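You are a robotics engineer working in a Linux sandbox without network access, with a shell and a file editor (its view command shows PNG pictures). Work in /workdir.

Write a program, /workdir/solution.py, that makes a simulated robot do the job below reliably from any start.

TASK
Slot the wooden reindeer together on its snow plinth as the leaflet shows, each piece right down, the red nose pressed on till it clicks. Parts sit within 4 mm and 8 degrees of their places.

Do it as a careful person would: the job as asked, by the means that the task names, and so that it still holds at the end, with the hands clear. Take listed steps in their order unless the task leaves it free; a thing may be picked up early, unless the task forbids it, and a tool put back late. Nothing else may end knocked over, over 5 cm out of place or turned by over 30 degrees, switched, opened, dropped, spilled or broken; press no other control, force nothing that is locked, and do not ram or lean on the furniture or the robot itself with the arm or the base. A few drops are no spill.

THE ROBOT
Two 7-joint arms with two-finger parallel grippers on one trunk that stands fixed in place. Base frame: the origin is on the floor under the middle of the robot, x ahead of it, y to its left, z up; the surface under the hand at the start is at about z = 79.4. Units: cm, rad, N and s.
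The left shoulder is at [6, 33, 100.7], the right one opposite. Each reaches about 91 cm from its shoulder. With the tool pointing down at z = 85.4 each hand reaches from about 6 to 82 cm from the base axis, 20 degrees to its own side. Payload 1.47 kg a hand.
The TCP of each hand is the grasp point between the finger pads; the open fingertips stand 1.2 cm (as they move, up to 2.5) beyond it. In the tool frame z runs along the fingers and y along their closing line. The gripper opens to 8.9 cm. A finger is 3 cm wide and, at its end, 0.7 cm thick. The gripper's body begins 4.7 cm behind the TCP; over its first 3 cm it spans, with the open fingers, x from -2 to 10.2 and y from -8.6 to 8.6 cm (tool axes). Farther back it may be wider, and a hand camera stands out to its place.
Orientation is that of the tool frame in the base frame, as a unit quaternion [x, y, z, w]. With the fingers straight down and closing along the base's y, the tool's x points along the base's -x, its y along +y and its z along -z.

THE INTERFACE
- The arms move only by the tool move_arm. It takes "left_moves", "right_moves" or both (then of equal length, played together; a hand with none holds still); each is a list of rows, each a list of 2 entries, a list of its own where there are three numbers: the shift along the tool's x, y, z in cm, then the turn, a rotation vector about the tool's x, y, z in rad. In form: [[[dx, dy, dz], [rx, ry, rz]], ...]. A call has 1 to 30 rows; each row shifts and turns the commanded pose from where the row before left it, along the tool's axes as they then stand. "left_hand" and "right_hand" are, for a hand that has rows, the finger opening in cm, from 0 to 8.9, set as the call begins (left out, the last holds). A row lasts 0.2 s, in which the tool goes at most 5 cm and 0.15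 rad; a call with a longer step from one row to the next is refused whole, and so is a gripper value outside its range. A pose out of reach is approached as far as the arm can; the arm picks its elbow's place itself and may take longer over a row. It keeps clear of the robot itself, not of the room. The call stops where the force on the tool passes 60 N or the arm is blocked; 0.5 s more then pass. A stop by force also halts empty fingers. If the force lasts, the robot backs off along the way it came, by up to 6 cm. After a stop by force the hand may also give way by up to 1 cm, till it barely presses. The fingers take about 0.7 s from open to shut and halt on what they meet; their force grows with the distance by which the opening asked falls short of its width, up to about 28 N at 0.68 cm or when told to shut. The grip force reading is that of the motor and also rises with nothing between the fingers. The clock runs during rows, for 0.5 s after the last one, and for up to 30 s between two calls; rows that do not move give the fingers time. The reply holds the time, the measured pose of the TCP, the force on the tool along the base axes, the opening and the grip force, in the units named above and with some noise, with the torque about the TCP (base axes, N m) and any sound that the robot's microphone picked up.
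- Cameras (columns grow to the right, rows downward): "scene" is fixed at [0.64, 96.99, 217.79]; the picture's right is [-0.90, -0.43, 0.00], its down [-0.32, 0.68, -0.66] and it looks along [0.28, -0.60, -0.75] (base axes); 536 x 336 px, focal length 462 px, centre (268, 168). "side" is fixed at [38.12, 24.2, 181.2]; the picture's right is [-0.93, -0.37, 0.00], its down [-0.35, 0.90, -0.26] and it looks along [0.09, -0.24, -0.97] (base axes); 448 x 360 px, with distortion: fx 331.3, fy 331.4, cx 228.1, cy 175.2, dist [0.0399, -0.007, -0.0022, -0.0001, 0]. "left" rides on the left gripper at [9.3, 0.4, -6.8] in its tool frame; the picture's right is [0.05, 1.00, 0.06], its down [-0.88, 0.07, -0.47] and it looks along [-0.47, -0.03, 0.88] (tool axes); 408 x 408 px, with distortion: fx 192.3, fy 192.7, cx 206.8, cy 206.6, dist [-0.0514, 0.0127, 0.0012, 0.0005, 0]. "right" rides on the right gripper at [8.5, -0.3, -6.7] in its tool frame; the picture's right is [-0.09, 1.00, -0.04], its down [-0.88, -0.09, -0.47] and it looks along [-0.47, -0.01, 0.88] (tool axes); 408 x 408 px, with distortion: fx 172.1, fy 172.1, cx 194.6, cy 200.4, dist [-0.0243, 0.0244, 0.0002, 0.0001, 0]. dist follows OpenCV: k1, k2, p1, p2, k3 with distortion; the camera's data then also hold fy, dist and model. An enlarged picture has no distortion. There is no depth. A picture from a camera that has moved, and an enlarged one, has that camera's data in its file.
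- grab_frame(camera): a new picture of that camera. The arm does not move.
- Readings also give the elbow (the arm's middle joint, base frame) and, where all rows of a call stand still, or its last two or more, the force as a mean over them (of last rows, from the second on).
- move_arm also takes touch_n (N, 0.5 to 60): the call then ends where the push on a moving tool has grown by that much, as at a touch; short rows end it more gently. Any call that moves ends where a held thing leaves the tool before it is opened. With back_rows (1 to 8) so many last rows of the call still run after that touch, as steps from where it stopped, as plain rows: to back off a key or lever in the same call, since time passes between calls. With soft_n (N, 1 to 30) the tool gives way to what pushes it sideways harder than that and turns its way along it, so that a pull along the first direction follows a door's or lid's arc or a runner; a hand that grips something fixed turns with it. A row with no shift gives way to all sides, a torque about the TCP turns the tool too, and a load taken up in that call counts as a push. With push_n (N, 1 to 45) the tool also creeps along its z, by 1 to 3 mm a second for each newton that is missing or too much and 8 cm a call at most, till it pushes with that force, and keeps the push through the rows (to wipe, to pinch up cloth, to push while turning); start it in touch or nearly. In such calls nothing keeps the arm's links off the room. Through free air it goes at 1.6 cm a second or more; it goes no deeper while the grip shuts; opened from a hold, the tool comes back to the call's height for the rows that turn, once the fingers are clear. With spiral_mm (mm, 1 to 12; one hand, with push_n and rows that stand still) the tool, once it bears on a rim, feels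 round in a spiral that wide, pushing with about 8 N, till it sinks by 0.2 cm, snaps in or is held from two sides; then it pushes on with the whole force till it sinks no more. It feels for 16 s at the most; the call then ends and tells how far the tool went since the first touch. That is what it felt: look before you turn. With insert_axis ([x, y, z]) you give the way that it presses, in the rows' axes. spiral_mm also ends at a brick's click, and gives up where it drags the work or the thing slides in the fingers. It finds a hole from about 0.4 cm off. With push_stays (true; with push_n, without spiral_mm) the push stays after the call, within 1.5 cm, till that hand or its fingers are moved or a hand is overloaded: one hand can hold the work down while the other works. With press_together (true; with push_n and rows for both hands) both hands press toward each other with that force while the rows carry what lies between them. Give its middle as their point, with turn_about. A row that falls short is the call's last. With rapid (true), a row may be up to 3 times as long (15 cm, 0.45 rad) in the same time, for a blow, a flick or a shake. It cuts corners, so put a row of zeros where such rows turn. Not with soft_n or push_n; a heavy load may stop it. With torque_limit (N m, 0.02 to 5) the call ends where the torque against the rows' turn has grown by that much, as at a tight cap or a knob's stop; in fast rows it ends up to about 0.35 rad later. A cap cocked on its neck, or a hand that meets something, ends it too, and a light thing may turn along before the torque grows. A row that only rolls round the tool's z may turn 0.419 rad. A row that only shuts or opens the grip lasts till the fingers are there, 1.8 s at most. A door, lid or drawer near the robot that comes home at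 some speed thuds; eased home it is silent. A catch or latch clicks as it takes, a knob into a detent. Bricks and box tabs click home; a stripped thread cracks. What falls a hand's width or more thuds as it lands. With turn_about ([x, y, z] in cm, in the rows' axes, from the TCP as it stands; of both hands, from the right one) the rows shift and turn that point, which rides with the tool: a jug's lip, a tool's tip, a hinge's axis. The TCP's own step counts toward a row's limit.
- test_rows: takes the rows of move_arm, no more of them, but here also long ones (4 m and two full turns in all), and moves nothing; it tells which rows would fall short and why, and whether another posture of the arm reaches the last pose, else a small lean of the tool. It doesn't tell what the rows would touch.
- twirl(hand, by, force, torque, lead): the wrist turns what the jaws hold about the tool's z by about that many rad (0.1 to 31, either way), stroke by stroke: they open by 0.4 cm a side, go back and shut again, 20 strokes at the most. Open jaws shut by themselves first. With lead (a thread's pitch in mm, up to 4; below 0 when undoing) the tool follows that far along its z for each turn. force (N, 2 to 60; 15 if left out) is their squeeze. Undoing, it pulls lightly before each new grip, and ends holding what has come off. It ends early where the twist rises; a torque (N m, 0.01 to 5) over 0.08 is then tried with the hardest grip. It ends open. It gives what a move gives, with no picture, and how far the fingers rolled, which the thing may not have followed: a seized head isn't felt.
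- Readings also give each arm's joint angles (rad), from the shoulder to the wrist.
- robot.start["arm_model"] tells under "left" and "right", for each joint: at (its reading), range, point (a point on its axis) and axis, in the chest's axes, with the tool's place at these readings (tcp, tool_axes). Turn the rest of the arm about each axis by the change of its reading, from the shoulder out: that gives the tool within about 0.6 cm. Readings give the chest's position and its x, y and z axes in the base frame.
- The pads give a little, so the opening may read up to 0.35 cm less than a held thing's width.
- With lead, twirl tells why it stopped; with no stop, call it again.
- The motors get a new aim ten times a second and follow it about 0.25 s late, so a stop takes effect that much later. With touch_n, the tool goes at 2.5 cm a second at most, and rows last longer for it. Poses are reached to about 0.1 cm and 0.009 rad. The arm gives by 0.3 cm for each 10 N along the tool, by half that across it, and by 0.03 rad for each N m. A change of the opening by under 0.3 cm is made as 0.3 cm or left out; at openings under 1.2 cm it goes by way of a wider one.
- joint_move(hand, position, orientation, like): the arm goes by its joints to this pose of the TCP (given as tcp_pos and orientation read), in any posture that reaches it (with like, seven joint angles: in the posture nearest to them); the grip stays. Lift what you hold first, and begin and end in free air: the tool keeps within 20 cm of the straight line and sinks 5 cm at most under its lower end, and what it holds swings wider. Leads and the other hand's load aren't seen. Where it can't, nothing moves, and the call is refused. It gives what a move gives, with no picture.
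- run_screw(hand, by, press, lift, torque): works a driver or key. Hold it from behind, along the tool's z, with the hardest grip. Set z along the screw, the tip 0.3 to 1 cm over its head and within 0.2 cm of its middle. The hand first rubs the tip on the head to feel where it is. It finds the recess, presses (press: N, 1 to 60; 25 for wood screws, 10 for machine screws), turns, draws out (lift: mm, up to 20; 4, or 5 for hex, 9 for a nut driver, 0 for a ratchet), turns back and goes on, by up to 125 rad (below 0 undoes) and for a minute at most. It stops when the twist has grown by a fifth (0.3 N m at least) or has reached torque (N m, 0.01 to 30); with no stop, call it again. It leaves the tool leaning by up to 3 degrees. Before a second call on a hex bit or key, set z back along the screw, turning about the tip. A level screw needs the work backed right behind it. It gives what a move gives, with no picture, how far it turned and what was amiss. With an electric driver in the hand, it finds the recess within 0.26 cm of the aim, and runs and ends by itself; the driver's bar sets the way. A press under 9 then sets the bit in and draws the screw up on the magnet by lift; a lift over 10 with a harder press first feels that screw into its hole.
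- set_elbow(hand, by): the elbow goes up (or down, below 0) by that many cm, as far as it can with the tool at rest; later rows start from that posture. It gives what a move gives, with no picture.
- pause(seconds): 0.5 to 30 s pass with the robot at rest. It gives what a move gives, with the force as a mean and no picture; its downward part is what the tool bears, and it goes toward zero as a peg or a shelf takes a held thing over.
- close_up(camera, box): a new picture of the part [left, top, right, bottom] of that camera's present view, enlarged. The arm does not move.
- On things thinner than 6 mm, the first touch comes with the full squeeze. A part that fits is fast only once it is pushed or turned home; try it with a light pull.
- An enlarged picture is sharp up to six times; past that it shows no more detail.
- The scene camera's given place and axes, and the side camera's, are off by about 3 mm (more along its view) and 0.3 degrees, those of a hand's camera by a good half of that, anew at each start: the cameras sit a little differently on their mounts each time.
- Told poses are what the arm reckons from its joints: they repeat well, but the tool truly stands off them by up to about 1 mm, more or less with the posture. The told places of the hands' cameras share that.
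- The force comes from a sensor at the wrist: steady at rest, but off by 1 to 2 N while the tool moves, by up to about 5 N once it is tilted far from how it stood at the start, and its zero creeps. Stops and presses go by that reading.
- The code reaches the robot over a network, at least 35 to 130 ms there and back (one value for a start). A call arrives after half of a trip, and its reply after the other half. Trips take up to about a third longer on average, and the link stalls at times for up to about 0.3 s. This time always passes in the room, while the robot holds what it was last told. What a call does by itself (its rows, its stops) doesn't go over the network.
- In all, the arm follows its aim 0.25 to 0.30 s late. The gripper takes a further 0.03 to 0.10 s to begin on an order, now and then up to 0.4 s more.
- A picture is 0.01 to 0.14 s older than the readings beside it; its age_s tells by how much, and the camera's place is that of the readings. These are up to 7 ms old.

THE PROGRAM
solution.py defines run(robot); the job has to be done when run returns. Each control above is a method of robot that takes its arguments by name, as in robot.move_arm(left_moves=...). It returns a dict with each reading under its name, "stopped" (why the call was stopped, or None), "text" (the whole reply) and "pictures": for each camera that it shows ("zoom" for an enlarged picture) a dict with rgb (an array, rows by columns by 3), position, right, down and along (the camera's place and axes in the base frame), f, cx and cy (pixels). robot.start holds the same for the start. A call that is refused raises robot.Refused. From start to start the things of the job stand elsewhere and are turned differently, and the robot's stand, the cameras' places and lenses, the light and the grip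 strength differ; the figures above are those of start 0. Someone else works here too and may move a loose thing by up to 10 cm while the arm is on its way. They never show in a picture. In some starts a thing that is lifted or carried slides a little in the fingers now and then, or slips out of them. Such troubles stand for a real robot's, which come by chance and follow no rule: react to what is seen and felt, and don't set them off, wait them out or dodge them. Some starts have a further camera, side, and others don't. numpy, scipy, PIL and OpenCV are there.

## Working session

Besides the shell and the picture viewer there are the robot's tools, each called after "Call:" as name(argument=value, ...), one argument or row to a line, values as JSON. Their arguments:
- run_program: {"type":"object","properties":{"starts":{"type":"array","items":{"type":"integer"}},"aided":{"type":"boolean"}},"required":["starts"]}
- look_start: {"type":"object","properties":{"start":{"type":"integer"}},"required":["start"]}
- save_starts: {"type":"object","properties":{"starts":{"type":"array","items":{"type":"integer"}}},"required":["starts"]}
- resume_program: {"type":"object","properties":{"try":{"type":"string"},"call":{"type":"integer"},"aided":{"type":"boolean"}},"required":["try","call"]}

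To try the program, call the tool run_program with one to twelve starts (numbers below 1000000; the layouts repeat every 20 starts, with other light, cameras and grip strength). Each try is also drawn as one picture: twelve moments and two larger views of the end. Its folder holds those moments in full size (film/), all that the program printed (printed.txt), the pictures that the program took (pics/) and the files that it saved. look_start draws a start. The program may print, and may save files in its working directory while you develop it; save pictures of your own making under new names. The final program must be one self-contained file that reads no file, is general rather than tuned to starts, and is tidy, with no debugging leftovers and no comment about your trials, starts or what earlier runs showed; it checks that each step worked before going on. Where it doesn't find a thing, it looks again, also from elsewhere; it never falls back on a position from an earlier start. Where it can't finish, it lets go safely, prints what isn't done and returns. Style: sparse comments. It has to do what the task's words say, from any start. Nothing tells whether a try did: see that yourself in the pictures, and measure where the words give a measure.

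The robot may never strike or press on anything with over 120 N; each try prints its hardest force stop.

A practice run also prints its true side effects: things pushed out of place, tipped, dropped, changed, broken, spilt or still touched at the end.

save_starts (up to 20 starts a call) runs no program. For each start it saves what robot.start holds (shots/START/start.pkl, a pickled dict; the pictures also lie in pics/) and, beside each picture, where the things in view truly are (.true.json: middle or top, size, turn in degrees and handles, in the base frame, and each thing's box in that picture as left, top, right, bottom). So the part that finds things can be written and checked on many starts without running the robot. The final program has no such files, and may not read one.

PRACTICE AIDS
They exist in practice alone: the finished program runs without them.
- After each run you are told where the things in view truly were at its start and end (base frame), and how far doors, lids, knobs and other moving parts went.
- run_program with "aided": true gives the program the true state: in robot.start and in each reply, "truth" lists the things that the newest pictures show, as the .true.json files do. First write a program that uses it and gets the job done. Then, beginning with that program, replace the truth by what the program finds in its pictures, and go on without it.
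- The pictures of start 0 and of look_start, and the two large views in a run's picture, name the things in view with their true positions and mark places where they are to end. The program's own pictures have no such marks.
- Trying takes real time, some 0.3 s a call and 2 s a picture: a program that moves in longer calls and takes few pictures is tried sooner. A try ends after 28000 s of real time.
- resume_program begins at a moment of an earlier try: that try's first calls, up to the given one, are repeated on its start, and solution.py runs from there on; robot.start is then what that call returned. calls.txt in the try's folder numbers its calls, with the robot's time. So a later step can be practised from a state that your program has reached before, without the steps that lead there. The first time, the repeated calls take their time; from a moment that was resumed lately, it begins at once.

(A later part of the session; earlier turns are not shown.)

```bash
cd /workdir; cat > tab.py <<'E'
import json,glob,sys
for s in range(20):
    th={}
    for f in sorted(glob.glob(f'shots/{s}/pics/*.true.json')):
        for t in json.load(open(f))['things']:
            th[(t['name'],tuple(t['centre']))]=t
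    print('--',s)
    for k in sorted(th):
        t=th[k]; print('  %-16s'%t['name'],t['centre'],t['size'],t['yaw'],t['tilt'],t['foot_top_z'], {a:b for a,b in t.items() if a not in('name','centre','size','yaw','tilt','foot_top_z','box')} or '')
E
python3 tab.py
```

```text
-- 0
  pair of antlers  [51.4, -28.4, 85.0] [12.7, 0.6, 9.5] 81.0 0 [80.3, 89.7] 
  pair of ears     [40.6, -33.3, 82.0] [8.4, 0.6, 3.5] 82.0 0 [80.2, 83.7] 
  pair of legs     [68.8, 15.9, 86.0] [6.7, 0.6, 11.6] 82.0 0 [80.2, 91.8] 
  pair of legs     [70.1, 26.9, 86.0] [6.7, 0.6, 11.6] 29.0 0 [80.2, 91.8] 
  red nose         [43.0, -12.9, 81.1] [2.1, 2.1, 1.8] -136.0 0 [80.3, 82.0] 
  red saddle       [49.9, 24.9, 83.4] [5.9, 0.6, 6.3] 82.0 0 [80.2, 86.5] 
  reindeer board   [55.4, -3.5, 80.5] [80.0, 30.5, 2.3] -98.0 0 [79.4, 81.6] 
  reindeer body    [62.2, -30.3, 86.0] [24.2, 0.6, 11.5] -98.0 0 [80.3, 91.7] 
  reindeer rib     [58.4, 29.7, 83.1] [5.0, 0.6, 5.7] -115.0 0 [80.2, 85.9] 
  reindeer rib     [58.9, 17.3, 83.1] [5.0, 0.6, 5.7] 82.0 0 [80.2, 85.9] 
  snow plinth      [60.3, -3.1, 81.1] [22.7, 12.6, 1.8] -98.0 0 [80.2, 82.0] 
  white tail       [44.3, -18.8, 83.0] [2.9, 0.6, 5.5] 92.0 0 [80.2, 85.7] 
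-- 1
  beeswax candle   [66.6, -59.5, 77.1] [1.8, 1.8, 8.8] -157.0 0 [72.7, 81.5] 
  brass candle cup [55.6, -53.4, 74.2] [4.0, 4.0, 3.1] -157.0 0 [72.7, 75.8] 
  brass candle cup [59.3, -61.8, 74.2] [4.0, 4.0, 3.1] -91.0 0 [72.7, 75.8] 
  pair of antlers  [46.8, -24.3, 77.1] [11.7, 0.6, 9.0] 77.0 0 [72.6, 81.6] 
  pair of ears     [36.3, -27.3, 74.3] [7.8, 0.6, 3.3] 82.0 0 [72.6, 75.9] 
  pair of legs     [65.3, 14.4, 78.1] [6.2, 0.6, 11.0] 20.0 0 [72.6, 83.6] 
  pair of legs     [68.8, 27.5, 78.1] [6.2, 0.6, 11.0] 6.0 0 [72.6, 83.6] 
  red nose         [41.3, -4.1, 73.5] [1.9, 1.9, 1.7] -19.0 0 [72.6, 74.3] 
  red saddle       [48.8, 24.6, 75.6] [5.4, 0.6, 6.0] 76.0 0 [72.6, 78.6] 
  reindeer board   [51.1, -2.1, 72.9] [74.0, 28.2, 2.1] -104.0 0 [71.8, 73.9] 
  reindeer body    [54.7, -27.4, 78.1] [22.4, 0.6, 10.9] -104.0 0 [72.6, 83.5] 
  reindeer leaflet [82.1, -14.4, 84.7] [40.9, 18.8, 25.8] -121.0 0 [71.8, 97.6] 
  reindeer rib     [56.3, 16.7, 75.3] [4.7, 0.6, 5.4] 76.0 0 [72.6, 78.0] 
  reindeer rib     [57.5, 29.1, 75.3] [4.7, 0.6, 5.4] 68.0 0 [72.6, 78.0] 
  snow plinth      [55.6, -2.2, 73.5] [21.0, 11.7, 1.7] -104.0 0 [72.6, 74.3] 
  white tail       [37.8, -14.8, 75.2] [2.7, 0.6, 5.2] 76.0 0 [72.6, 77.8] 
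-- 2
  brass candle cup [57.5, -53.4, 70.3] [3.7, 3.7, 2.8] -126.0 0 [68.9, 71.7] 
  pair of antlers  [50.4, -26.0, 73.2] [10.9, 0.5, 8.7] 77.0 0 [68.9, 77.6] 
  pair of ears     [36.3, -29.3, 70.5] [7.3, 0.5, 3.2] 75.0 0 [68.9, 72.1] 
  pair of legs     [68.0, 9.9, 74.2] [5.8, 0.5, 10.7] 154.0 0 [68.9, 79.5] 
  pair of legs     [72.4, 18.8, 74.2] [5.8, 0.5, 10.7] 69.0 0 [68.9, 79.5] 
  red nose         [40.9, -7.3, 69.7] [1.8, 1.8, 1.6] -27.0 0 [68.9, 70.5] 
  red saddle       [54.1, 19.0, 71.8] [5.1, 0.5, 5.8] 80.0 0 [68.9, 74.7] 
  reindeer board   [54.6, -5.3, 69.1] [69.0, 26.3, 2.1] -105.0 0 [68.1, 70.1] 
  reindeer body    [57.8, -29.0, 74.2] [20.9, 0.5, 10.6] -105.0 0 [68.9, 79.5] 
  reindeer leaflet [82.5, -3.1, 80.5] [39.3, 18.0, 24.8] -104.0 0 [68.1, 92.9] 
  reindeer rib     [59.7, 12.1, 71.5] [4.3, 0.5, 5.2] 75.0 0 [68.9, 74.1] 
  reindeer rib     [62.4, 22.6, 71.5] [4.3, 0.5, 5.2] 75.0 0 [68.9, 74.1] 
  snow plinth      [58.8, -5.5, 69.7] [19.6, 10.9, 1.6] -105.0 0 [68.9, 70.5] 
  white tail       [42.2, -17.1, 71.4] [2.5, 0.5, 5.0] 75.0 0 [68.9, 73.9] 
-- 3
  pair of antlers  [49.9, -26.1, 77.9] [11.4, 0.6, 8.8] 83.0 0 [73.5, 82.3] 
  pair of ears     [41.9, -29.8, 75.1] [7.6, 0.6, 3.2] 77.0 0 [73.5, 76.7] 
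  pair of legs     [64.3, 23.5, 78.8] [6.1, 0.6, 10.8] 93.0 0 [73.5, 84.2] 
  pair of legs     [64.6, 15.8, 78.8] [6.1, 0.6, 10.8] 157.0 0 [73.5, 84.2] 
  red nose         [36.8, -12.6, 73.5] [1.9, 1.9, 1.6] 140.0 0 [72.6, 74.3] 
  red saddle       [47.9, 21.8, 76.4] [5.3, 0.6, 5.8] 83.0 0 [73.5, 79.3] 
  reindeer board   [53.2, -3.7, 73.7] [71.9, 27.4, 2.1] -97.0 0 [72.6, 74.7] 
  reindeer body    [59.7, -27.7, 78.8] [21.8, 0.6, 10.7] -97.0 0 [73.5, 84.1] 
  reindeer leaflet [83.2, -9.9, 85.3] [40.0, 18.3, 25.2] -103.0 0 [72.6, 97.9] 
  reindeer rib     [54.2, 17.4, 76.1] [4.5, 0.6, 5.3] 89.0 0 [73.5, 78.7] 
  reindeer rib     [55.6, 26.7, 76.1] [4.5, 0.6, 5.3] 95.0 0 [73.5, 78.7] 
  snow plinth      [57.6, -3.3, 74.3] [20.4, 11.4, 1.6] -97.0 0 [73.5, 75.1] 
  white tail       [42.0, -17.5, 76.0] [2.6, 0.6, 5.1] 83.0 0 [73.5, 78.6] 
-- 4
  pair of antlers  [42.5, -21.6, 82.3] [11.3, 0.6, 9.1] 85.0 0 [77.7, 86.9] 
  pair of ears     [33.1, -26.4, 79.4] [7.5, 0.6, 3.4] 85.0 0 [77.7, 81.1] 
  pair of legs     [55.8, 18.9, 83.3] [6.0, 0.6, 11.2] 129.0 0 [77.7, 88.9] 
  pair of legs     [56.8, 28.6, 83.3] [6.0, 0.6, 11.2] 136.0 0 [77.7, 88.9] 
  red nose         [37.7, -13.4, 78.6] [1.9, 1.9, 1.7] -32.0 0 [77.7, 79.4] 
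  red saddle       [38.4, 26.0, 80.8] [5.3, 0.6, 6.1] 85.0 0 [77.7, 83.8] 
  reindeer board   [44.8, 0.9, 78.0] [71.5, 27.3, 2.2] -95.0 0 [76.9, 79.1] 
  reindeer body    [50.1, -23.6, 83.3] [21.7, 0.6, 11.1] -93.0 0 [77.7, 88.8] 
  reindeer rib     [44.9, 20.2, 80.5] [4.5, 0.6, 5.5] 68.0 0 [77.7, 83.2] 
  reindeer rib     [45.7, 30.4, 80.5] [4.5, 0.6, 5.5] 97.0 0 [77.7, 83.2] 
  snow plinth      [49.1, 1.5, 78.6] [20.3, 11.3, 1.7] -95.0 0 [77.7, 79.4] 
  white tail       [34.2, -13.3, 80.4] [2.6, 0.6, 5.3] 85.0 0 [77.7, 83.0] 
-- 5
  pair of antlers  [38.6, -25.3, 87.4] [11.6, 0.6, 9.6] 98.0 0 [82.6, 92.2] 
  pair of ears     [26.7, -31.1, 84.4] [7.7, 0.6, 3.5] 81.0 0 [82.6, 86.1] 
  pair of legs     [52.8, 12.6, 88.5] [6.2, 0.6, 11.8] 132.0 0 [82.6, 94.4] 
  pair of legs     [54.5, 25.0, 88.5] [6.2, 0.6, 11.8] -98.0 0 [82.6, 94.4] 
  red nose         [25.3, -12.8, 83.5] [1.9, 1.9, 1.8] -179.0 0 [82.6, 84.4] 
  red saddle       [35.6, 22.0, 85.8] [5.4, 0.6, 6.4] 81.0 0 [82.6, 89.0] 
  reindeer board   [40.4, -4.0, 82.8] [73.1, 27.9, 2.3] -99.0 0 [81.7, 84.0] 
  reindeer body    [46.5, -28.6, 88.4] [22.2, 0.6, 11.7] -99.0 0 [82.6, 94.3] 
  reindeer leaflet [69.4, -4.4, 95.3] [43.2, 19.8, 27.3] -90.0 0 [81.7, 109.0] 
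  reindeer rib     [41.7, 15.9, 85.5] [4.6, 0.6, 5.8] 81.0 0 [82.6, 88.4] 
  reindeer rib     [43.8, 26.8, 85.5] [4.6, 0.6, 5.8] 81.0 0 [82.6, 88.4] 
  snow plinth      [44.9, -3.7, 83.5] [20.8, 11.5, 1.8] -99.0 0 [82.6, 84.4] 
  white tail       [28.7, -17.8, 85.4] [2.7, 0.6, 5.6] 81.0 0 [82.6, 88.2] 
-- 6
  beeswax candle   [44.0, -50.5, 70.2] [1.7, 1.7, 8.2] -172.0 0 [66.1, 74.2] 
  pair of antlers  [35.2, -17.6, 70.6] [11.0, 0.5, 8.9] 55.0 0 [66.1, 75.0] 
  pair of ears     [26.7, -17.1, 67.7] [7.3, 0.5, 3.3] 66.0 0 [66.1, 69.4] 
  pair of legs     [66.9, 10.4, 71.6] [5.8, 0.5, 10.9] 175.0 0 [66.1, 77.0] 
  pair of legs     [71.6, 18.0, 71.6] [5.8, 0.5, 10.9] -17.0 0 [66.1, 77.0] 
  red nose         [31.2, -1.4, 66.9] [1.8, 1.8, 1.7] 3.0 0 [66.1, 67.8] 
  red saddle       [55.1, 24.2, 69.1] [5.1, 0.5, 5.9] 55.0 0 [66.1, 72.0] 
  reindeer board   [48.1, 0.1, 66.3] [69.4, 26.5, 2.1] -125.0 0 [65.3, 67.4] 
  reindeer body    [44.4, -24.0, 71.5] [21.0, 0.5, 10.8] -124.0 0 [66.1, 76.9] 
  reindeer leaflet [65.4, -20.4, 77.6] [38.9, 17.8, 24.6] -124.0 0 [65.3, 89.9] 
  reindeer rib     [59.0, 14.8, 68.8] [4.4, 0.5, 5.4] 55.0 0 [66.1, 71.5] 
  reindeer rib     [65.3, 23.7, 68.8] [4.4, 0.5, 5.4] 55.0 0 [66.1, 71.5] 
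  snow plinth      [52.0, -1.5, 66.9] [19.7, 11.0, 1.7] -125.0 0 [66.1, 67.8] 
  white tail       [30.3, -7.0, 68.7] [2.5, 0.5, 5.2] 62.0 0 [66.1, 71.3] 
-- 7
  brass candle cup [49.2, -55.0, 69.8] [3.7, 3.7, 2.9] -87.0 0 [68.4, 71.3] 
  brass candle cup [60.4, -57.2, 69.8] [3.7, 3.7, 2.9] -127.0 0 [68.4, 71.3] 
  pair of antlers  [43.1, -25.0, 73.0] [11.5, 0.6, 9.2] 80.0 0 [68.4, 77.6] 
  pair of ears     [30.9, -29.6, 70.1] [7.6, 0.6, 3.4] 92.0 0 [68.4, 71.8] 
  pair of legs     [60.5, 14.5, 74.0] [6.1, 0.6, 11.3] 1.0 0 [68.4, 79.6] 
  pair of legs     [62.1, 24.4, 74.0] [6.1, 0.6, 11.3] -154.0 0 [68.4, 79.6] 
  red nose         [34.9, -10.7, 69.2] [1.9, 1.9, 1.7] -165.0 0 [68.4, 70.1] 
  red saddle       [41.9, 24.3, 71.4] [5.3, 0.6, 6.1] 65.0 0 [68.4, 74.5] 
  reindeer board   [47.7, -2.5, 68.6] [72.4, 27.6, 2.2] -100.0 0 [67.5, 69.7] 
  reindeer body    [50.5, -26.4, 74.0] [22.0, 0.6, 11.2] -102.0 0 [68.4, 79.5] 
  reindeer leaflet [78.0, -3.4, 80.2] [40.3, 18.5, 25.4] -101.0 0 [67.5, 93.0] 
  reindeer rib     [51.6, 16.1, 71.2] [4.6, 0.6, 5.5] 80.0 0 [68.4, 73.9] 
  reindeer rib     [53.7, 27.4, 71.2] [4.6, 0.6, 5.5] 80.0 0 [68.4, 73.9] 
  snow plinth      [52.1, -2.4, 69.2] [20.6, 11.4, 1.7] -100.0 0 [68.4, 70.1] 
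  white tail       [37.2, -13.6, 71.1] [2.6, 0.6, 5.3] 100.0 0 [68.4, 73.7] 
-- 8
  pair of antlers  [55.4, -29.3, 89.3] [12.2, 0.6, 9.9] 90.0 0 [84.4, 94.3] 
  pair of ears     [43.9, -37.0, 86.2] [8.1, 0.6, 3.6] 90.0 0 [84.4, 88.0] 
  pair of legs     [66.4, 15.2, 90.4] [6.5, 0.6, 12.1] -36.0 0 [84.4, 96.5] 
  pair of legs     [67.0, 29.2, 90.4] [6.5, 0.6, 12.1] -158.0 0 [84.4, 96.5] 
  red nose         [43.0, -7.0, 85.3] [2.0, 2.0, 1.8] 129.0 0 [84.4, 86.2] 
  red saddle       [47.2, 21.4, 87.7] [5.7, 0.6, 6.5] 90.0 0 [84.4, 90.9] 
  reindeer board   [56.1, -5.0, 84.7] [77.0, 29.4, 2.4] -90.0 0 [83.5, 85.8] 
  reindeer body    [66.0, -29.8, 90.4] [23.3, 0.6, 12.0] -90.0 0 [84.4, 96.4] 
  reindeer rib     [54.3, 27.9, 87.4] [4.9, 0.6, 5.9] 95.0 0 [84.4, 90.3] 
  reindeer rib     [56.8, 15.2, 87.4] [4.9, 0.6, 5.9] 90.0 0 [84.4, 90.3] 
  snow plinth      [60.7, -4.0, 85.3] [21.9, 12.2, 1.8] -90.0 0 [84.4, 86.2] 
  white tail       [45.9, -21.1, 87.3] [2.8, 0.6, 5.7] 90.0 0 [84.4, 90.1] 
-- 9
  pair of antlers  [66.4, -26.3, 84.6] [12.8, 0.6, 9.7] 102.0 0 [79.8, 89.5] 
  pair of ears     [59.4, -33.3, 81.6] [8.5, 0.6, 3.6] 110.0 0 [79.8, 83.4] 
  pair of legs     [61.2, 32.5, 85.7] [6.8, 0.6, 11.9] 105.0 0 [79.8, 91.7] 
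  pair of legs     [65.3, 23.5, 85.7] [6.8, 0.6, 11.9] -15.0 0 [79.8, 91.7] 
  red nose         [53.3, -14.5, 80.7] [2.1, 2.1, 1.8] -75.0 0 [79.8, 81.6] 
  red saddle       [46.7, 22.7, 83.0] [5.9, 0.6, 6.4] 103.0 0 [79.8, 86.2] 
  reindeer board   [60.9, -1.4, 80.0] [80.7, 30.8, 2.3] -76.0 0 [78.9, 81.2] 
  reindeer body    [77.3, -24.0, 85.7] [24.5, 0.6, 11.8] -76.0 0 [79.8, 91.6] 
  reindeer rib     [51.3, 30.8, 82.7] [5.1, 0.6, 5.8] 95.0 0 [79.8, 85.6] 
  reindeer rib     [56.4, 19.3, 82.7] [5.1, 0.6, 5.8] 104.0 0 [79.8, 85.6] 
  snow plinth      [65.3, 0.7, 80.7] [22.9, 12.7, 1.8] -76.0 0 [79.8, 81.6] 
  white tail       [54.6, -20.4, 82.6] [2.9, 0.6, 5.6] 104.0 0 [79.8, 85.4] 
-- 10
  pair of antlers  [43.4, -32.3, 78.4] [11.4, 0.6, 8.9] 93.0 0 [74.0, 82.9] 
  pair of ears     [38.3, -38.1, 75.6] [7.6, 0.6, 3.3] 83.0 0 [74.0, 77.3] 
  pair of legs     [55.5, 11.0, 79.4] [6.1, 0.6, 10.9] 3.0 0 [74.0, 84.9] 
  pair of legs     [55.7, 19.8, 79.4] [6.1, 0.6, 10.9] 31.0 0 [74.0, 84.9] 
  red nose         [37.5, -19.0, 74.8] [1.9, 1.9, 1.7] -90.0 0 [74.0, 75.6] 
  red saddle       [37.6, 14.7, 76.9] [5.3, 0.6, 5.9] 90.0 0 [74.0, 79.9] 
  reindeer board   [46.2, -9.9, 74.2] [72.0, 27.5, 2.1] -90.0 0 [73.2, 75.3] 
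  reindeer body    [55.6, -32.9, 79.4] [21.8, 0.6, 10.8] -90.0 0 [74.0, 84.8] 
  reindeer leaflet [77.5, -9.7, 86.1] [41.0, 18.8, 25.9] -94.0 0 [73.2, 99.0] 
  reindeer rib     [44.4, 9.9, 76.7] [4.5, 0.6, 5.3] 98.0 0 [74.0, 79.3] 
  reindeer rib     [46.6, 20.4, 76.7] [4.5, 0.6, 5.3] 90.0 0 [74.0, 79.3] 
  snow plinth      [50.4, -8.9, 74.8] [20.5, 11.4, 1.7] -90.0 0 [74.0, 75.6] 
  white tail       [36.7, -25.0, 76.6] [2.6, 0.6, 5.1] 90.0 0 [74.0, 79.1] 
-- 11
  pair of antlers  [45.9, -27.6, 79.4] [10.7, 0.5, 8.6] 97.0 0 [75.1, 83.7] 
  pair of ears     [40.6, -30.3, 76.7] [7.1, 0.5, 3.1] 105.0 0 [75.1, 78.3] 
  pair of legs     [49.7, 26.4, 80.4] [5.7, 0.5, 10.5] 163.0 0 [75.1, 85.6] 
  pair of legs     [51.9, 13.3, 80.4] [5.7, 0.5, 10.5] -138.0 0 [75.1, 85.6] 
  red nose         [34.8, -15.4, 75.9] [1.8, 1.8, 1.6] 178.0 0 [75.1, 76.7] 
  red saddle       [32.4, 18.0, 78.0] [5.0, 0.5, 5.7] 103.0 0 [75.1, 80.8] 
  reindeer board   [45.0, -4.9, 75.3] [67.5, 25.8, 2.0] -83.0 0 [74.3, 76.4] 
  reindeer body    [54.5, -24.0, 80.3] [20.5, 0.5, 10.4] -86.0 0 [75.1, 85.5] 
  reindeer leaflet [77.2, -2.5, 86.7] [39.3, 18.0, 24.8] -95.0 0 [74.3, 99.1] 
  reindeer rib     [41.9, 23.4, 77.7] [4.3, 0.5, 5.1] 97.0 0 [75.1, 80.3] 
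  reindeer rib     [45.1, 11.5, 77.7] [4.3, 0.5, 5.1] 105.0 0 [75.1, 80.3] 
  snow plinth      [48.9, -3.5, 75.9] [19.2, 10.7, 1.6] -83.0 0 [75.1, 76.7] 
  white tail       [38.0, -20.1, 77.6] [2.5, 0.5, 5.0] 97.0 0 [75.1, 80.1] 
-- 12
  pair of antlers  [37.2, -38.8, 85.4] [12.2, 0.6, 9.6] 91.0 0 [80.6, 90.2] 
  pair of ears     [31.0, -42.9, 82.4] [8.1, 0.6, 3.5] 76.0 0 [80.6, 84.1] 
  pair of legs     [57.2, 3.6, 86.5] [6.5, 0.6, 11.7] 21.0 0 [80.6, 92.3] 
  pair of legs     [58.2, 13.1, 86.5] [6.5, 0.6, 11.7] -167.0 0 [80.6, 92.3] 
  red nose         [26.3, -33.7, 81.5] [2.0, 2.0, 1.8] -22.0 0 [80.6, 82.4] 
  red saddle       [37.0, 11.4, 83.8] [5.7, 0.6, 6.3] 71.0 0 [80.6, 86.9] 
  reindeer board   [43.9, -15.7, 80.9] [76.8, 29.3, 2.3] -99.0 0 [79.7, 82.0] 
  reindeer body    [50.0, -41.6, 86.4] [23.3, 0.6, 11.6] -99.0 0 [80.6, 92.2] 
  reindeer leaflet [79.3, -11.1, 93.7] [44.4, 20.3, 28.0] -93.0 0 [79.7, 107.7] 
  reindeer rib     [45.0, 4.8, 83.5] [4.8, 0.6, 5.7] 75.0 0 [80.6, 86.4] 
  reindeer rib     [49.4, 16.1, 83.5] [4.8, 0.6, 5.7] 81.0 0 [80.6, 86.4] 
  snow plinth      [48.5, -15.5, 81.5] [21.8, 12.1, 1.8] -99.0 0 [80.6, 82.4] 
  white tail       [29.0, -30.3, 83.4] [2.8, 0.6, 5.5] 86.0 0 [80.6, 86.1] 
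-- 13
  pair of antlers  [54.4, -25.3, 81.8] [11.9, 0.6, 9.7] 109.0 0 [76.9, 86.6] 
  pair of ears     [45.4, -33.5, 78.7] [7.9, 0.6, 3.6] 101.0 0 [76.9, 80.5] 
  pair of legs     [61.2, 28.0, 82.9] [6.3, 0.6, 11.9] -176.0 0 [76.9, 88.8] 
  pair of legs     [62.1, 19.2, 82.9] [6.3, 0.6, 11.9] -153.0 0 [76.9, 88.8] 
  red nose         [48.5, -3.8, 77.9] [2.0, 2.0, 1.8] 6.0 0 [76.9, 78.8] 
  red saddle       [43.2, 22.1, 80.2] [5.5, 0.6, 6.4] 96.0 0 [76.9, 83.4] 
  reindeer board   [54.6, -2.5, 77.2] [75.0, 28.6, 2.3] -84.0 0 [76.0, 78.4] 
  reindeer body    [66.8, -25.4, 82.8] [22.7, 0.6, 11.8] -84.0 0 [76.9, 88.7] 
  reindeer rib     [53.1, 17.2, 79.9] [4.7, 0.6, 5.8] 96.0 0 [76.9, 82.8] 
  reindeer rib     [53.5, 29.1, 79.9] [4.7, 0.6, 5.8] 96.0 0 [76.9, 82.8] 
  snow plinth      [58.9, -1.1, 77.9] [21.3, 11.8, 1.8] -84.0 0 [76.9, 78.8] 
  white tail       [46.4, -19.2, 79.8] [2.7, 0.6, 5.6] 96.0 0 [76.9, 82.6] 
-- 14
  pair of antlers  [55.1, -25.1, 86.1] [12.3, 0.6, 9.5] 83.0 0 [81.4, 90.8] 
  pair of ears     [47.7, -29.6, 83.1] [8.2, 0.6, 3.5] 77.0 0 [81.4, 84.9] 
  pair of legs     [70.5, 17.1, 87.2] [6.5, 0.6, 11.6] -171.0 0 [81.4, 93.0] 
  pair of legs     [72.4, 28.9, 87.2] [6.5, 0.6, 11.6] 15.0 0 [81.4, 93.0] 
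  red nose         [41.4, -10.9, 81.4] [2.0, 2.0, 1.8] 165.0 122 [79.9, 83.0] 
  red saddle       [52.4, 26.6, 84.5] [5.7, 0.6, 6.3] 83.0 0 [81.4, 87.7] 
  reindeer board   [58.5, -0.9, 81.6] [77.6, 29.6, 2.3] -97.0 0 [80.5, 82.7] 
  reindeer body    [65.7, -26.7, 87.1] [23.5, 0.6, 11.5] -97.0 0 [81.4, 92.9] 
  reindeer rib     [61.3, 19.4, 84.2] [4.9, 0.6, 5.7] 83.0 0 [81.4, 87.1] 
  reindeer rib     [62.7, 31.5, 84.2] [4.9, 0.6, 5.7] 83.0 0 [81.4, 87.1] 
  snow plinth      [63.2, -0.4, 82.3] [22.1, 12.3, 1.8] -97.0 0 [81.4, 83.1] 
  white tail       [46.4, -15.9, 84.1] [2.8, 0.6, 5.5] 83.0 0 [81.4, 86.9] 
-- 15
  pair of antlers  [50.3, -28.7, 81.0] [12.0, 0.6, 9.6] 86.0 0 [76.2, 85.8] 
  pair of ears     [40.6, -33.1, 78.0] [8.0, 0.6, 3.5] 86.0 0 [76.2, 79.8] 
  pair of legs     [63.2, 15.7, 82.1] [6.4, 0.6, 11.7] -91.0 0 [76.2, 88.0] 
  pair of legs     [64.1, 28.7, 82.1] [6.4, 0.6, 11.7] -167.0 0 [76.2, 88.0] 
  red nose         [48.5, -18.5, 77.1] [2.0, 2.0, 1.8] -163.0 0 [76.2, 78.0] 
  red saddle       [45.9, 21.6, 79.4] [5.6, 0.6, 6.4] 90.0 0 [76.2, 82.6] 
  reindeer board   [52.8, -4.0, 76.5] [75.7, 28.9, 2.3] -91.0 0 [75.4, 77.6] 
  reindeer body    [60.6, -27.7, 82.1] [23.0, 0.6, 11.6] -92.0 0 [76.2, 87.9] 
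  reindeer leaflet [79.6, -4.8, 89.2] [43.9, 20.1, 27.7] -92.0 0 [75.4, 103.1] 
  reindeer rib     [51.5, 27.7, 79.1] [4.8, 0.6, 5.8] 79.0 0 [76.2, 82.0] 
  reindeer rib     [52.1, 15.6, 79.1] [4.8, 0.6, 5.8] 86.0 0 [76.2, 82.0] 
  snow plinth      [57.3, -3.1, 77.1] [21.5, 12.0, 1.8] -91.0 0 [76.2, 78.0] 
  white tail       [42.5, -19.7, 79.0] [2.8, 0.6, 5.6] 89.0 0 [76.2, 81.8] 
-- 16
  pair of antlers  [45.5, -29.8, 82.1] [12.5, 0.6, 10.2] 78.0 0 [77.0, 87.3] 
  pair of ears     [34.6, -33.9, 78.9] [8.3, 0.6, 3.8] 78.0 0 [77.0, 80.8] 
  pair of legs     [65.7, 12.7, 83.3] [6.7, 0.6, 12.5] -146.0 0 [77.0, 89.5] 
  pair of legs     [68.4, 24.3, 83.3] [6.7, 0.6, 12.5] -11.0 0 [77.0, 89.5] 
  red nose         [43.6, -4.3, 78.0] [2.1, 2.1, 1.9] 49.0 0 [77.0, 78.9] 
  red saddle       [49.2, 21.7, 80.4] [5.8, 0.6, 6.8] 77.0 0 [77.0, 83.8] 
  reindeer board   [51.2, -5.5, 77.3] [79.0, 30.2, 2.4] -102.0 0 [76.1, 78.5] 
  reindeer body    [54.7, -32.0, 83.2] [24.0, 0.6, 12.4] -101.0 0 [77.0, 89.4] 
  reindeer rib     [56.0, 14.7, 80.1] [5.0, 0.6, 6.1] 78.0 0 [77.0, 83.2] 
  reindeer rib     [57.1, 27.6, 80.1] [5.0, 0.6, 6.1] 73.0 0 [77.0, 83.2] 
  snow plinth      [56.0, -5.5, 78.0] [22.5, 12.5, 1.9] -102.0 0 [77.0, 78.9] 
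  white tail       [37.6, -19.6, 80.0] [2.9, 0.6, 5.9] 78.0 0 [77.0, 82.9] 
-- 17
  pair of antlers  [55.7, -20.7, 84.3] [12.5, 0.6, 9.9] 76.0 0 [79.3, 89.2] 
  pair of ears     [43.2, -23.3, 81.1] [8.3, 0.6, 3.6] 86.0 0 [79.3, 82.9] 
  pair of legs     [78.0, 22.5, 85.4] [6.6, 0.6, 12.1] 163.0 0 [79.3, 91.4] 
  pair of legs     [80.0, 32.5, 85.4] [6.6, 0.6, 12.1] 12.0 0 [79.3, 91.4] 
  red nose         [50.6, -2.9, 80.2] [2.1, 2.1, 1.8] -159.0 0 [79.3, 81.2] 
  red saddle       [59.3, 31.7, 82.6] [5.8, 0.6, 6.5] 76.0 0 [79.3, 85.9] 
  reindeer board   [62.0, 3.3, 79.6] [78.6, 30.0, 2.4] -104.0 0 [78.4, 80.7] 
  reindeer body    [68.5, -22.9, 85.3] [23.8, 0.6, 12.0] -105.0 0 [79.3, 91.3] 
  reindeer rib     [67.3, 23.3, 82.3] [5.0, 0.6, 5.9] 76.0 0 [79.3, 85.2] 
  reindeer rib     [70.3, 35.4, 82.3] [5.0, 0.6, 5.9] 76.0 0 [79.3, 85.2] 
  snow plinth      [66.8, 3.3, 80.2] [22.3, 12.4, 1.8] -104.0 0 [79.3, 81.2] 
  white tail       [48.1, -10.3, 82.2] [2.9, 0.6, 5.7] 76.0 0 [79.3, 85.0] 
-- 18
  beeswax candle   [66.4, -54.1, 75.7] [1.8, 1.8, 8.7] -150.0 0 [71.4, 80.1] 
  brass candle cup [52.0, -55.7, 72.8] [3.6, 3.6, 2.9] -126.0 0 [71.4, 74.3] 
  brass candle cup [60.6, -56.2, 72.8] [3.6, 3.6, 2.9] -77.0 0 [71.4, 74.3] 
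  pair of antlers  [46.8, -27.5, 75.8] [11.3, 0.6, 8.9] 77.0 0 [71.4, 80.3] 
  pair of ears     [36.9, -31.0, 73.0] [7.5, 0.6, 3.3] 77.0 0 [71.4, 74.6] 
  pair of legs     [65.6, 11.3, 76.8] [6.0, 0.6, 10.9] -175.0 0 [71.4, 82.3] 
  pair of legs     [68.7, 22.8, 76.8] [6.0, 0.6, 10.9] 1.0 0 [71.4, 82.3] 
  red nose         [43.2, -11.3, 72.2] [1.9, 1.9, 1.7] 76.0 0 [71.4, 73.0] 
  red saddle       [49.8, 19.9, 74.3] [5.2, 0.6, 5.9] 77.0 0 [71.4, 77.3] 
  reindeer board   [52.4, -5.7, 71.6] [71.2, 27.2, 2.1] -103.0 0 [70.5, 72.7] 
  reindeer body    [56.3, -30.1, 76.8] [21.6, 0.6, 10.8] -103.0 0 [71.4, 82.2] 
  reindeer leaflet [78.7, -16.6, 83.1] [39.8, 18.3, 25.2] -100.0 0 [70.5, 95.7] 
  reindeer rib     [57.1, 12.4, 74.0] [4.5, 0.6, 5.4] 77.0 0 [71.4, 76.7] 
  reindeer rib     [61.2, 23.3, 74.0] [4.5, 0.6, 5.4] 77.0 0 [71.4, 76.7] 
  snow plinth      [56.7, -5.8, 72.2] [20.2, 11.2, 1.7] -103.0 0 [71.4, 73.0] 
  white tail       [39.9, -18.2, 73.9] [2.6, 0.6, 5.2] 77.0 0 [71.4, 76.5] 
-- 19
  pair of antlers  [59.0, -22.8, 81.2] [11.6, 0.6, 9.8] 96.0 0 [76.3, 86.0] 
  pair of ears     [51.5, -30.7, 78.1] [7.7, 0.6, 3.6] 99.0 0 [76.3, 79.9] 
  pair of legs     [61.5, 34.5, 82.2] [6.1, 0.6, 11.9] -9.0 0 [76.3, 88.2] 
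  pair of legs     [64.1, 21.1, 82.2] [6.1, 0.6, 11.9] 6.0 0 [76.3, 88.2] 
  red nose         [56.1, -11.7, 77.2] [1.9, 1.9, 1.8] 133.0 0 [76.3, 78.1] 
  red saddle       [44.6, 23.3, 79.5] [5.4, 0.6, 6.5] 100.0 0 [76.3, 82.7] 
  reindeer board   [57.4, 0.3, 76.5] [72.8, 27.8, 2.3] -80.0 0 [75.4, 77.7] 
  reindeer body    [70.8, -21.0, 82.2] [22.1, 0.6, 11.8] -80.0 0 [76.3, 88.1] 
  reindeer rib     [52.6, 19.1, 79.2] [4.6, 0.6, 5.9] 109.0 0 [76.3, 82.1] 
  reindeer rib     [52.6, 30.6, 79.2] [4.6, 0.6, 5.9] 100.0 0 [76.3, 82.1] 
  snow plinth      [61.4, 2.0, 77.2] [20.7, 11.5, 1.8] -80.0 0 [76.3, 78.1] 
  white tail       [50.5, -16.5, 79.1] [2.7, 0.6, 5.6] 100.0 0 [76.3, 81.9] 
```

```bash
cd /workdir; mkdir -p v; python3 -c "
from PIL import Image
for cam,(w,h) in (('scene',(536,336)),('side',(448,360))):
  for k in range(2):
    ims=[Image.open(f'shots/{s}/pics/000_{cam}.png') for s in range(k*10,k*10+10)]
    print([i.size for i in ims])
    W=max(i.size[0] for i in ims);H=max(i.size[1] for i in ims)
    m=Image.new('RGB',(W*3,H*4))
    for n,i in enumerate(ims): m.paste(i,(n%3*W,n//3*H))
    m.save(f'v/all_{cam}{k}.png')
"
```

```text
[(536, 336), (536, 336), (536, 336), (536, 336), (536, 336), (536, 336), (536, 336), (536, 336), (536, 336), (536, 336)]
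[(536, 336), (536, 336), (536, 336), (536, 336), (536, 336), (536, 336), (536, 336), (536, 336), (536, 336), (536, 336)]
[(448, 360), (448, 360), (448, 360), (448, 360), (448, 360), (448, 360), (448, 360), (448, 360), (448, 360), (448, 360)]
[(448, 360), (448, 360), (448, 360), (448, 360), (448, 360), (448, 360), (448, 360), (448, 360), (448, 360), (448, 360)]
```

View /workdir/v/all_scene0.png

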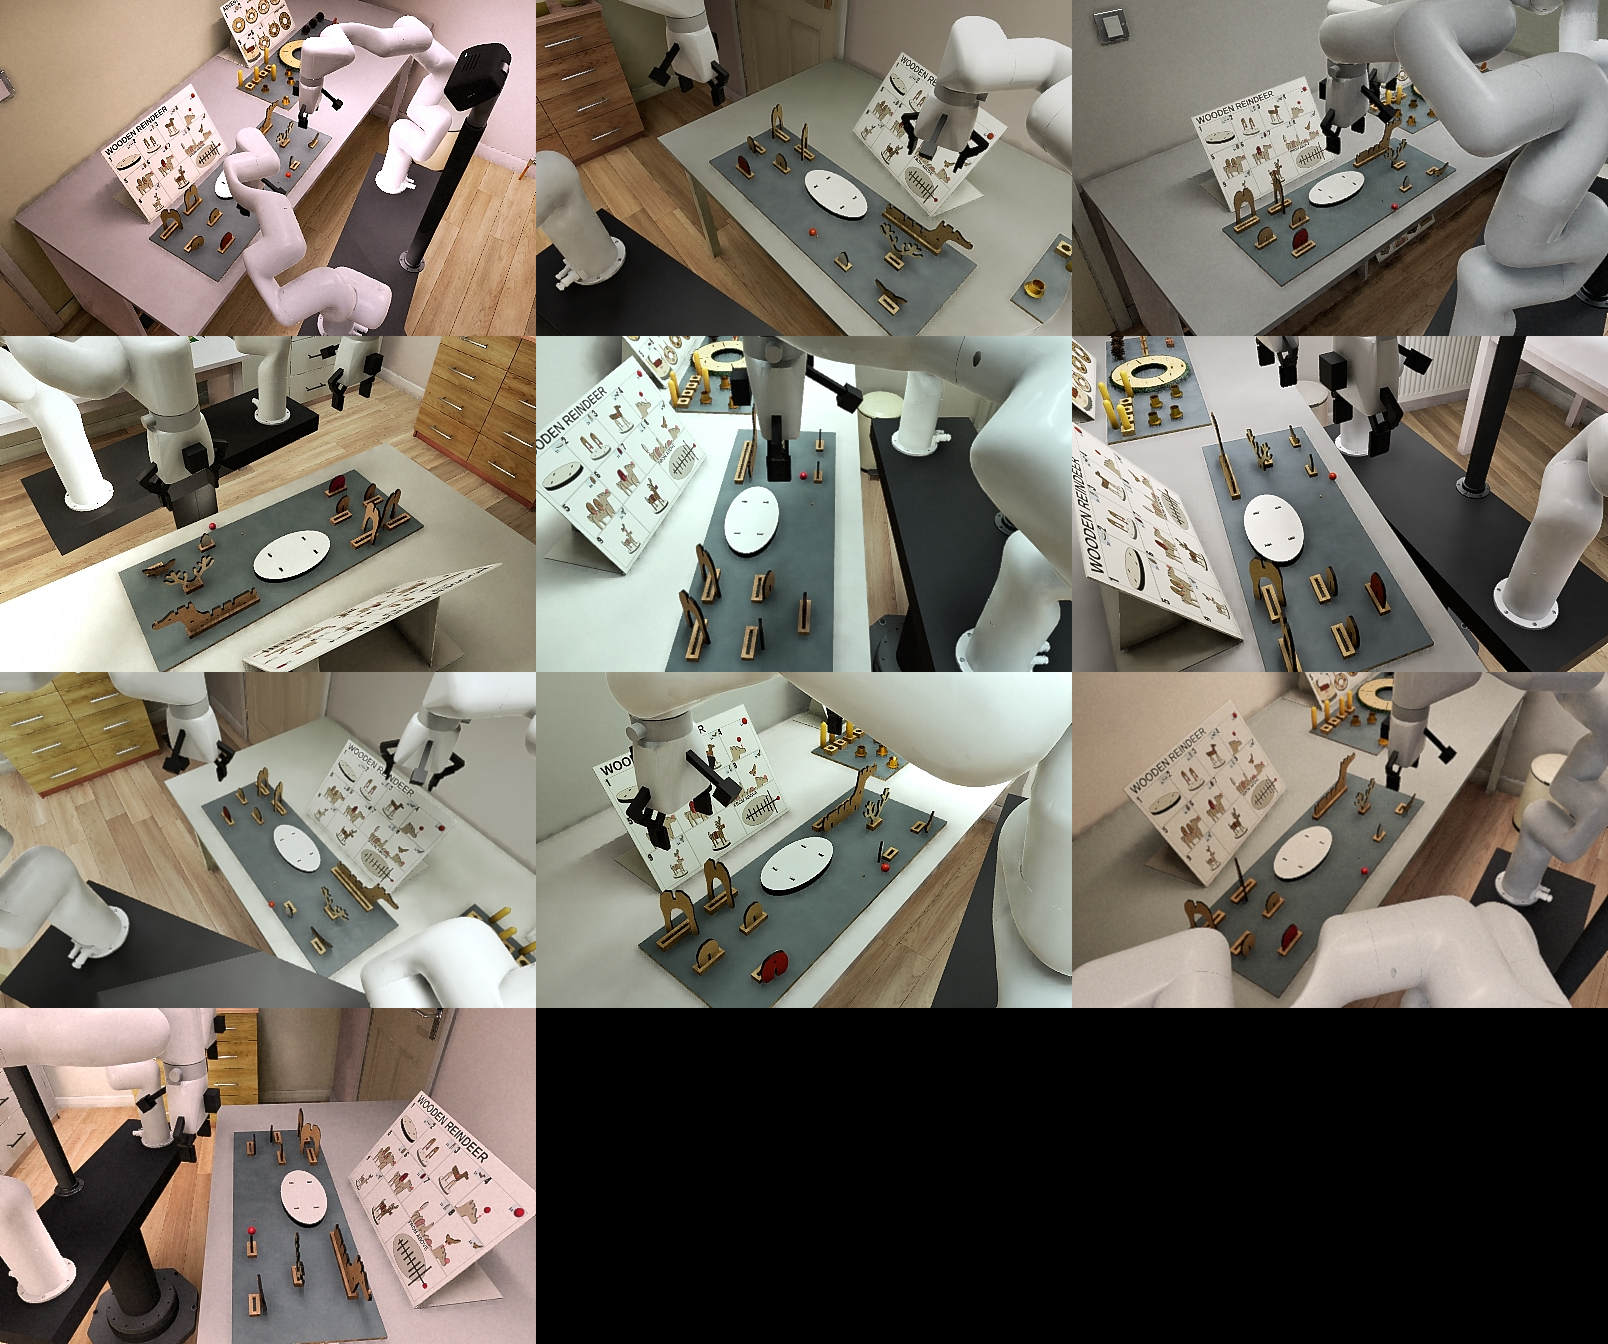

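View /workdir/v/all_side0.png

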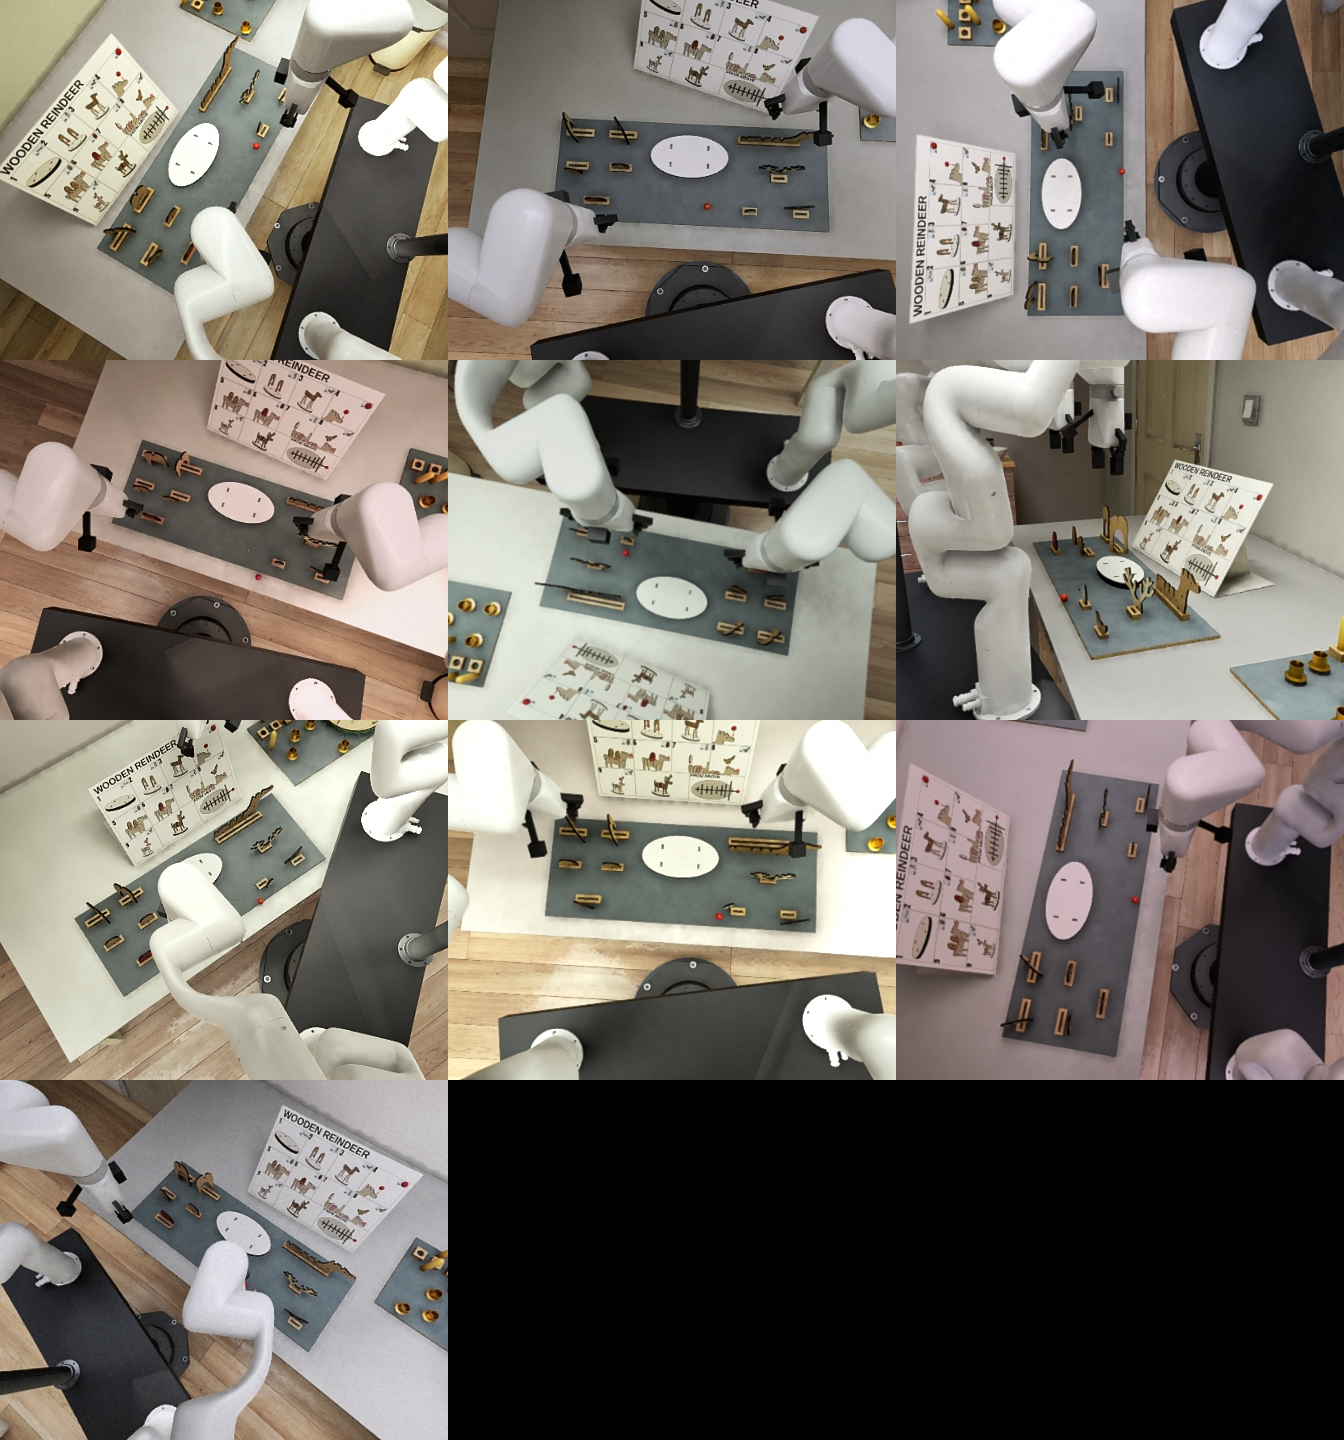

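```bash
cd /workdir; cat > base.py <<'E'
import numpy as np, cv2, pickle
from scipy.spatial.transform import Rotation as Rot

def down(yaw, lean=0.0):
    """Tool frame: fingers down, camera side pointing at `yaw`."""
    x = np.array([np.cos(yaw), np.sin(yaw), 0.0]); z = np.array([0, 0, -1.0])
    R = np.column_stack([x, np.cross(z, x), z])
    return R @ Rot.from_rotvec([0, lean, 0]).as_matrix()

class Arm:
    def __init__(s, robot, side):
        s.robot, s.side = robot, side
        s.read(robot.start)
        s.p, s.R = s.pos.copy(), s.rot.copy()
    def read(s, r):
        s.last = r
        s.pos = np.array(r[s.side + '_tcp_pos'], float)
        s.rot = Rot.from_quat(r[s.side + '_orientation']).as_matrix()
        s.force = np.array(r[s.side + '_force'], float)
        s.width = r[s.side + '_gripper_width']
    def rows(s, p0, R0, p, R, step=4.5, turn=0.14):
        rv = Rot.from_matrix(R0.T @ R).as_rotvec()
        n = max(1, int(np.ceil(max(np.linalg.norm(p - p0) / step, np.linalg.norm(rv) / turn))))
        out = []
        for i in range(n):
            Ri = R0 @ Rot.from_rotvec(rv * i / n).as_matrix()
            out.append([(Ri.T @ (p - p0) / n).tolist(), (rv / n).tolist()])
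        return out
    def go(s, p, R=None, hand=None, step=4.5, still=0, **kw):
        p = np.array(p, float); R = s.R if R is None else R
        rows = s.rows(s.p, s.R, p, R, step) + [[[0,0,0],[0,0,0]]]*still
        for i in range(0, len(rows), 30):
            a = {s.side + '_moves': rows[i:i + 30]}
            if hand is not None: a[s.side + '_hand'] = hand
            r = s.robot.move_arm(**a, **kw)
        s.read(r); s.p, s.R = p, R
        if r['stopped']:
            s.p, s.R = s.pos.copy(), s.rot.copy()
        return r
E
cat base.py > solution.py; cat >> solution.py <<'E'
def project(c, P):
    d = np.array(P) - c['position']
    z = d @ c['along']
    return np.array([c['cx'] + c['f'] * (d @ c['right']) / z, c['cy'] + c['f'] * (d @ c['down']) / z]), z
def run(robot):
    T = {}
    for t in robot.start['truth']['things'] if isinstance(robot.start['truth'], dict) else robot.start['truth']:
        T.setdefault(t['name'], []).append(t)
    print(robot.start['truth'])
    L, R = Arm(robot, 'left'), Arm(robot, 'right')
    def zoom(arm, P, rad):
        r = robot.grab_frame(camera=arm.side)
        c = r['pictures'][arm.side]
        uv, z = project(c, P); h = rad * c['f'] / z
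        r = robot.close_up(camera=arm.side, box=[float(v) for v in (uv[0]-h, uv[1]-h, uv[0]+h, uv[1]+h)])
        print(r['text']); z = r['pictures']['zoom']; print({k: (v if k != 'rgb' else v.shape) for k, v in z.items()})
    r = R.go([58, -8, 104], down(np.pi, -0.5)); print(r['text'], r['pictures'].keys(), r.keys())
    r = robot.grab_frame(camera='right'); print(r['text'])
    for b in ([60,60,340,340],[80,100,210,230],[190,100,320,230],[80,190,210,320],[190,190,320,320]):
        r = robot.close_up(camera='right', box=b); print(r['text']);z = r['pictures']['zoom']; print({k: (v if k != 'rgb' else v.shape) for k, v in z.items()})
E
```

```text
(no output)
```

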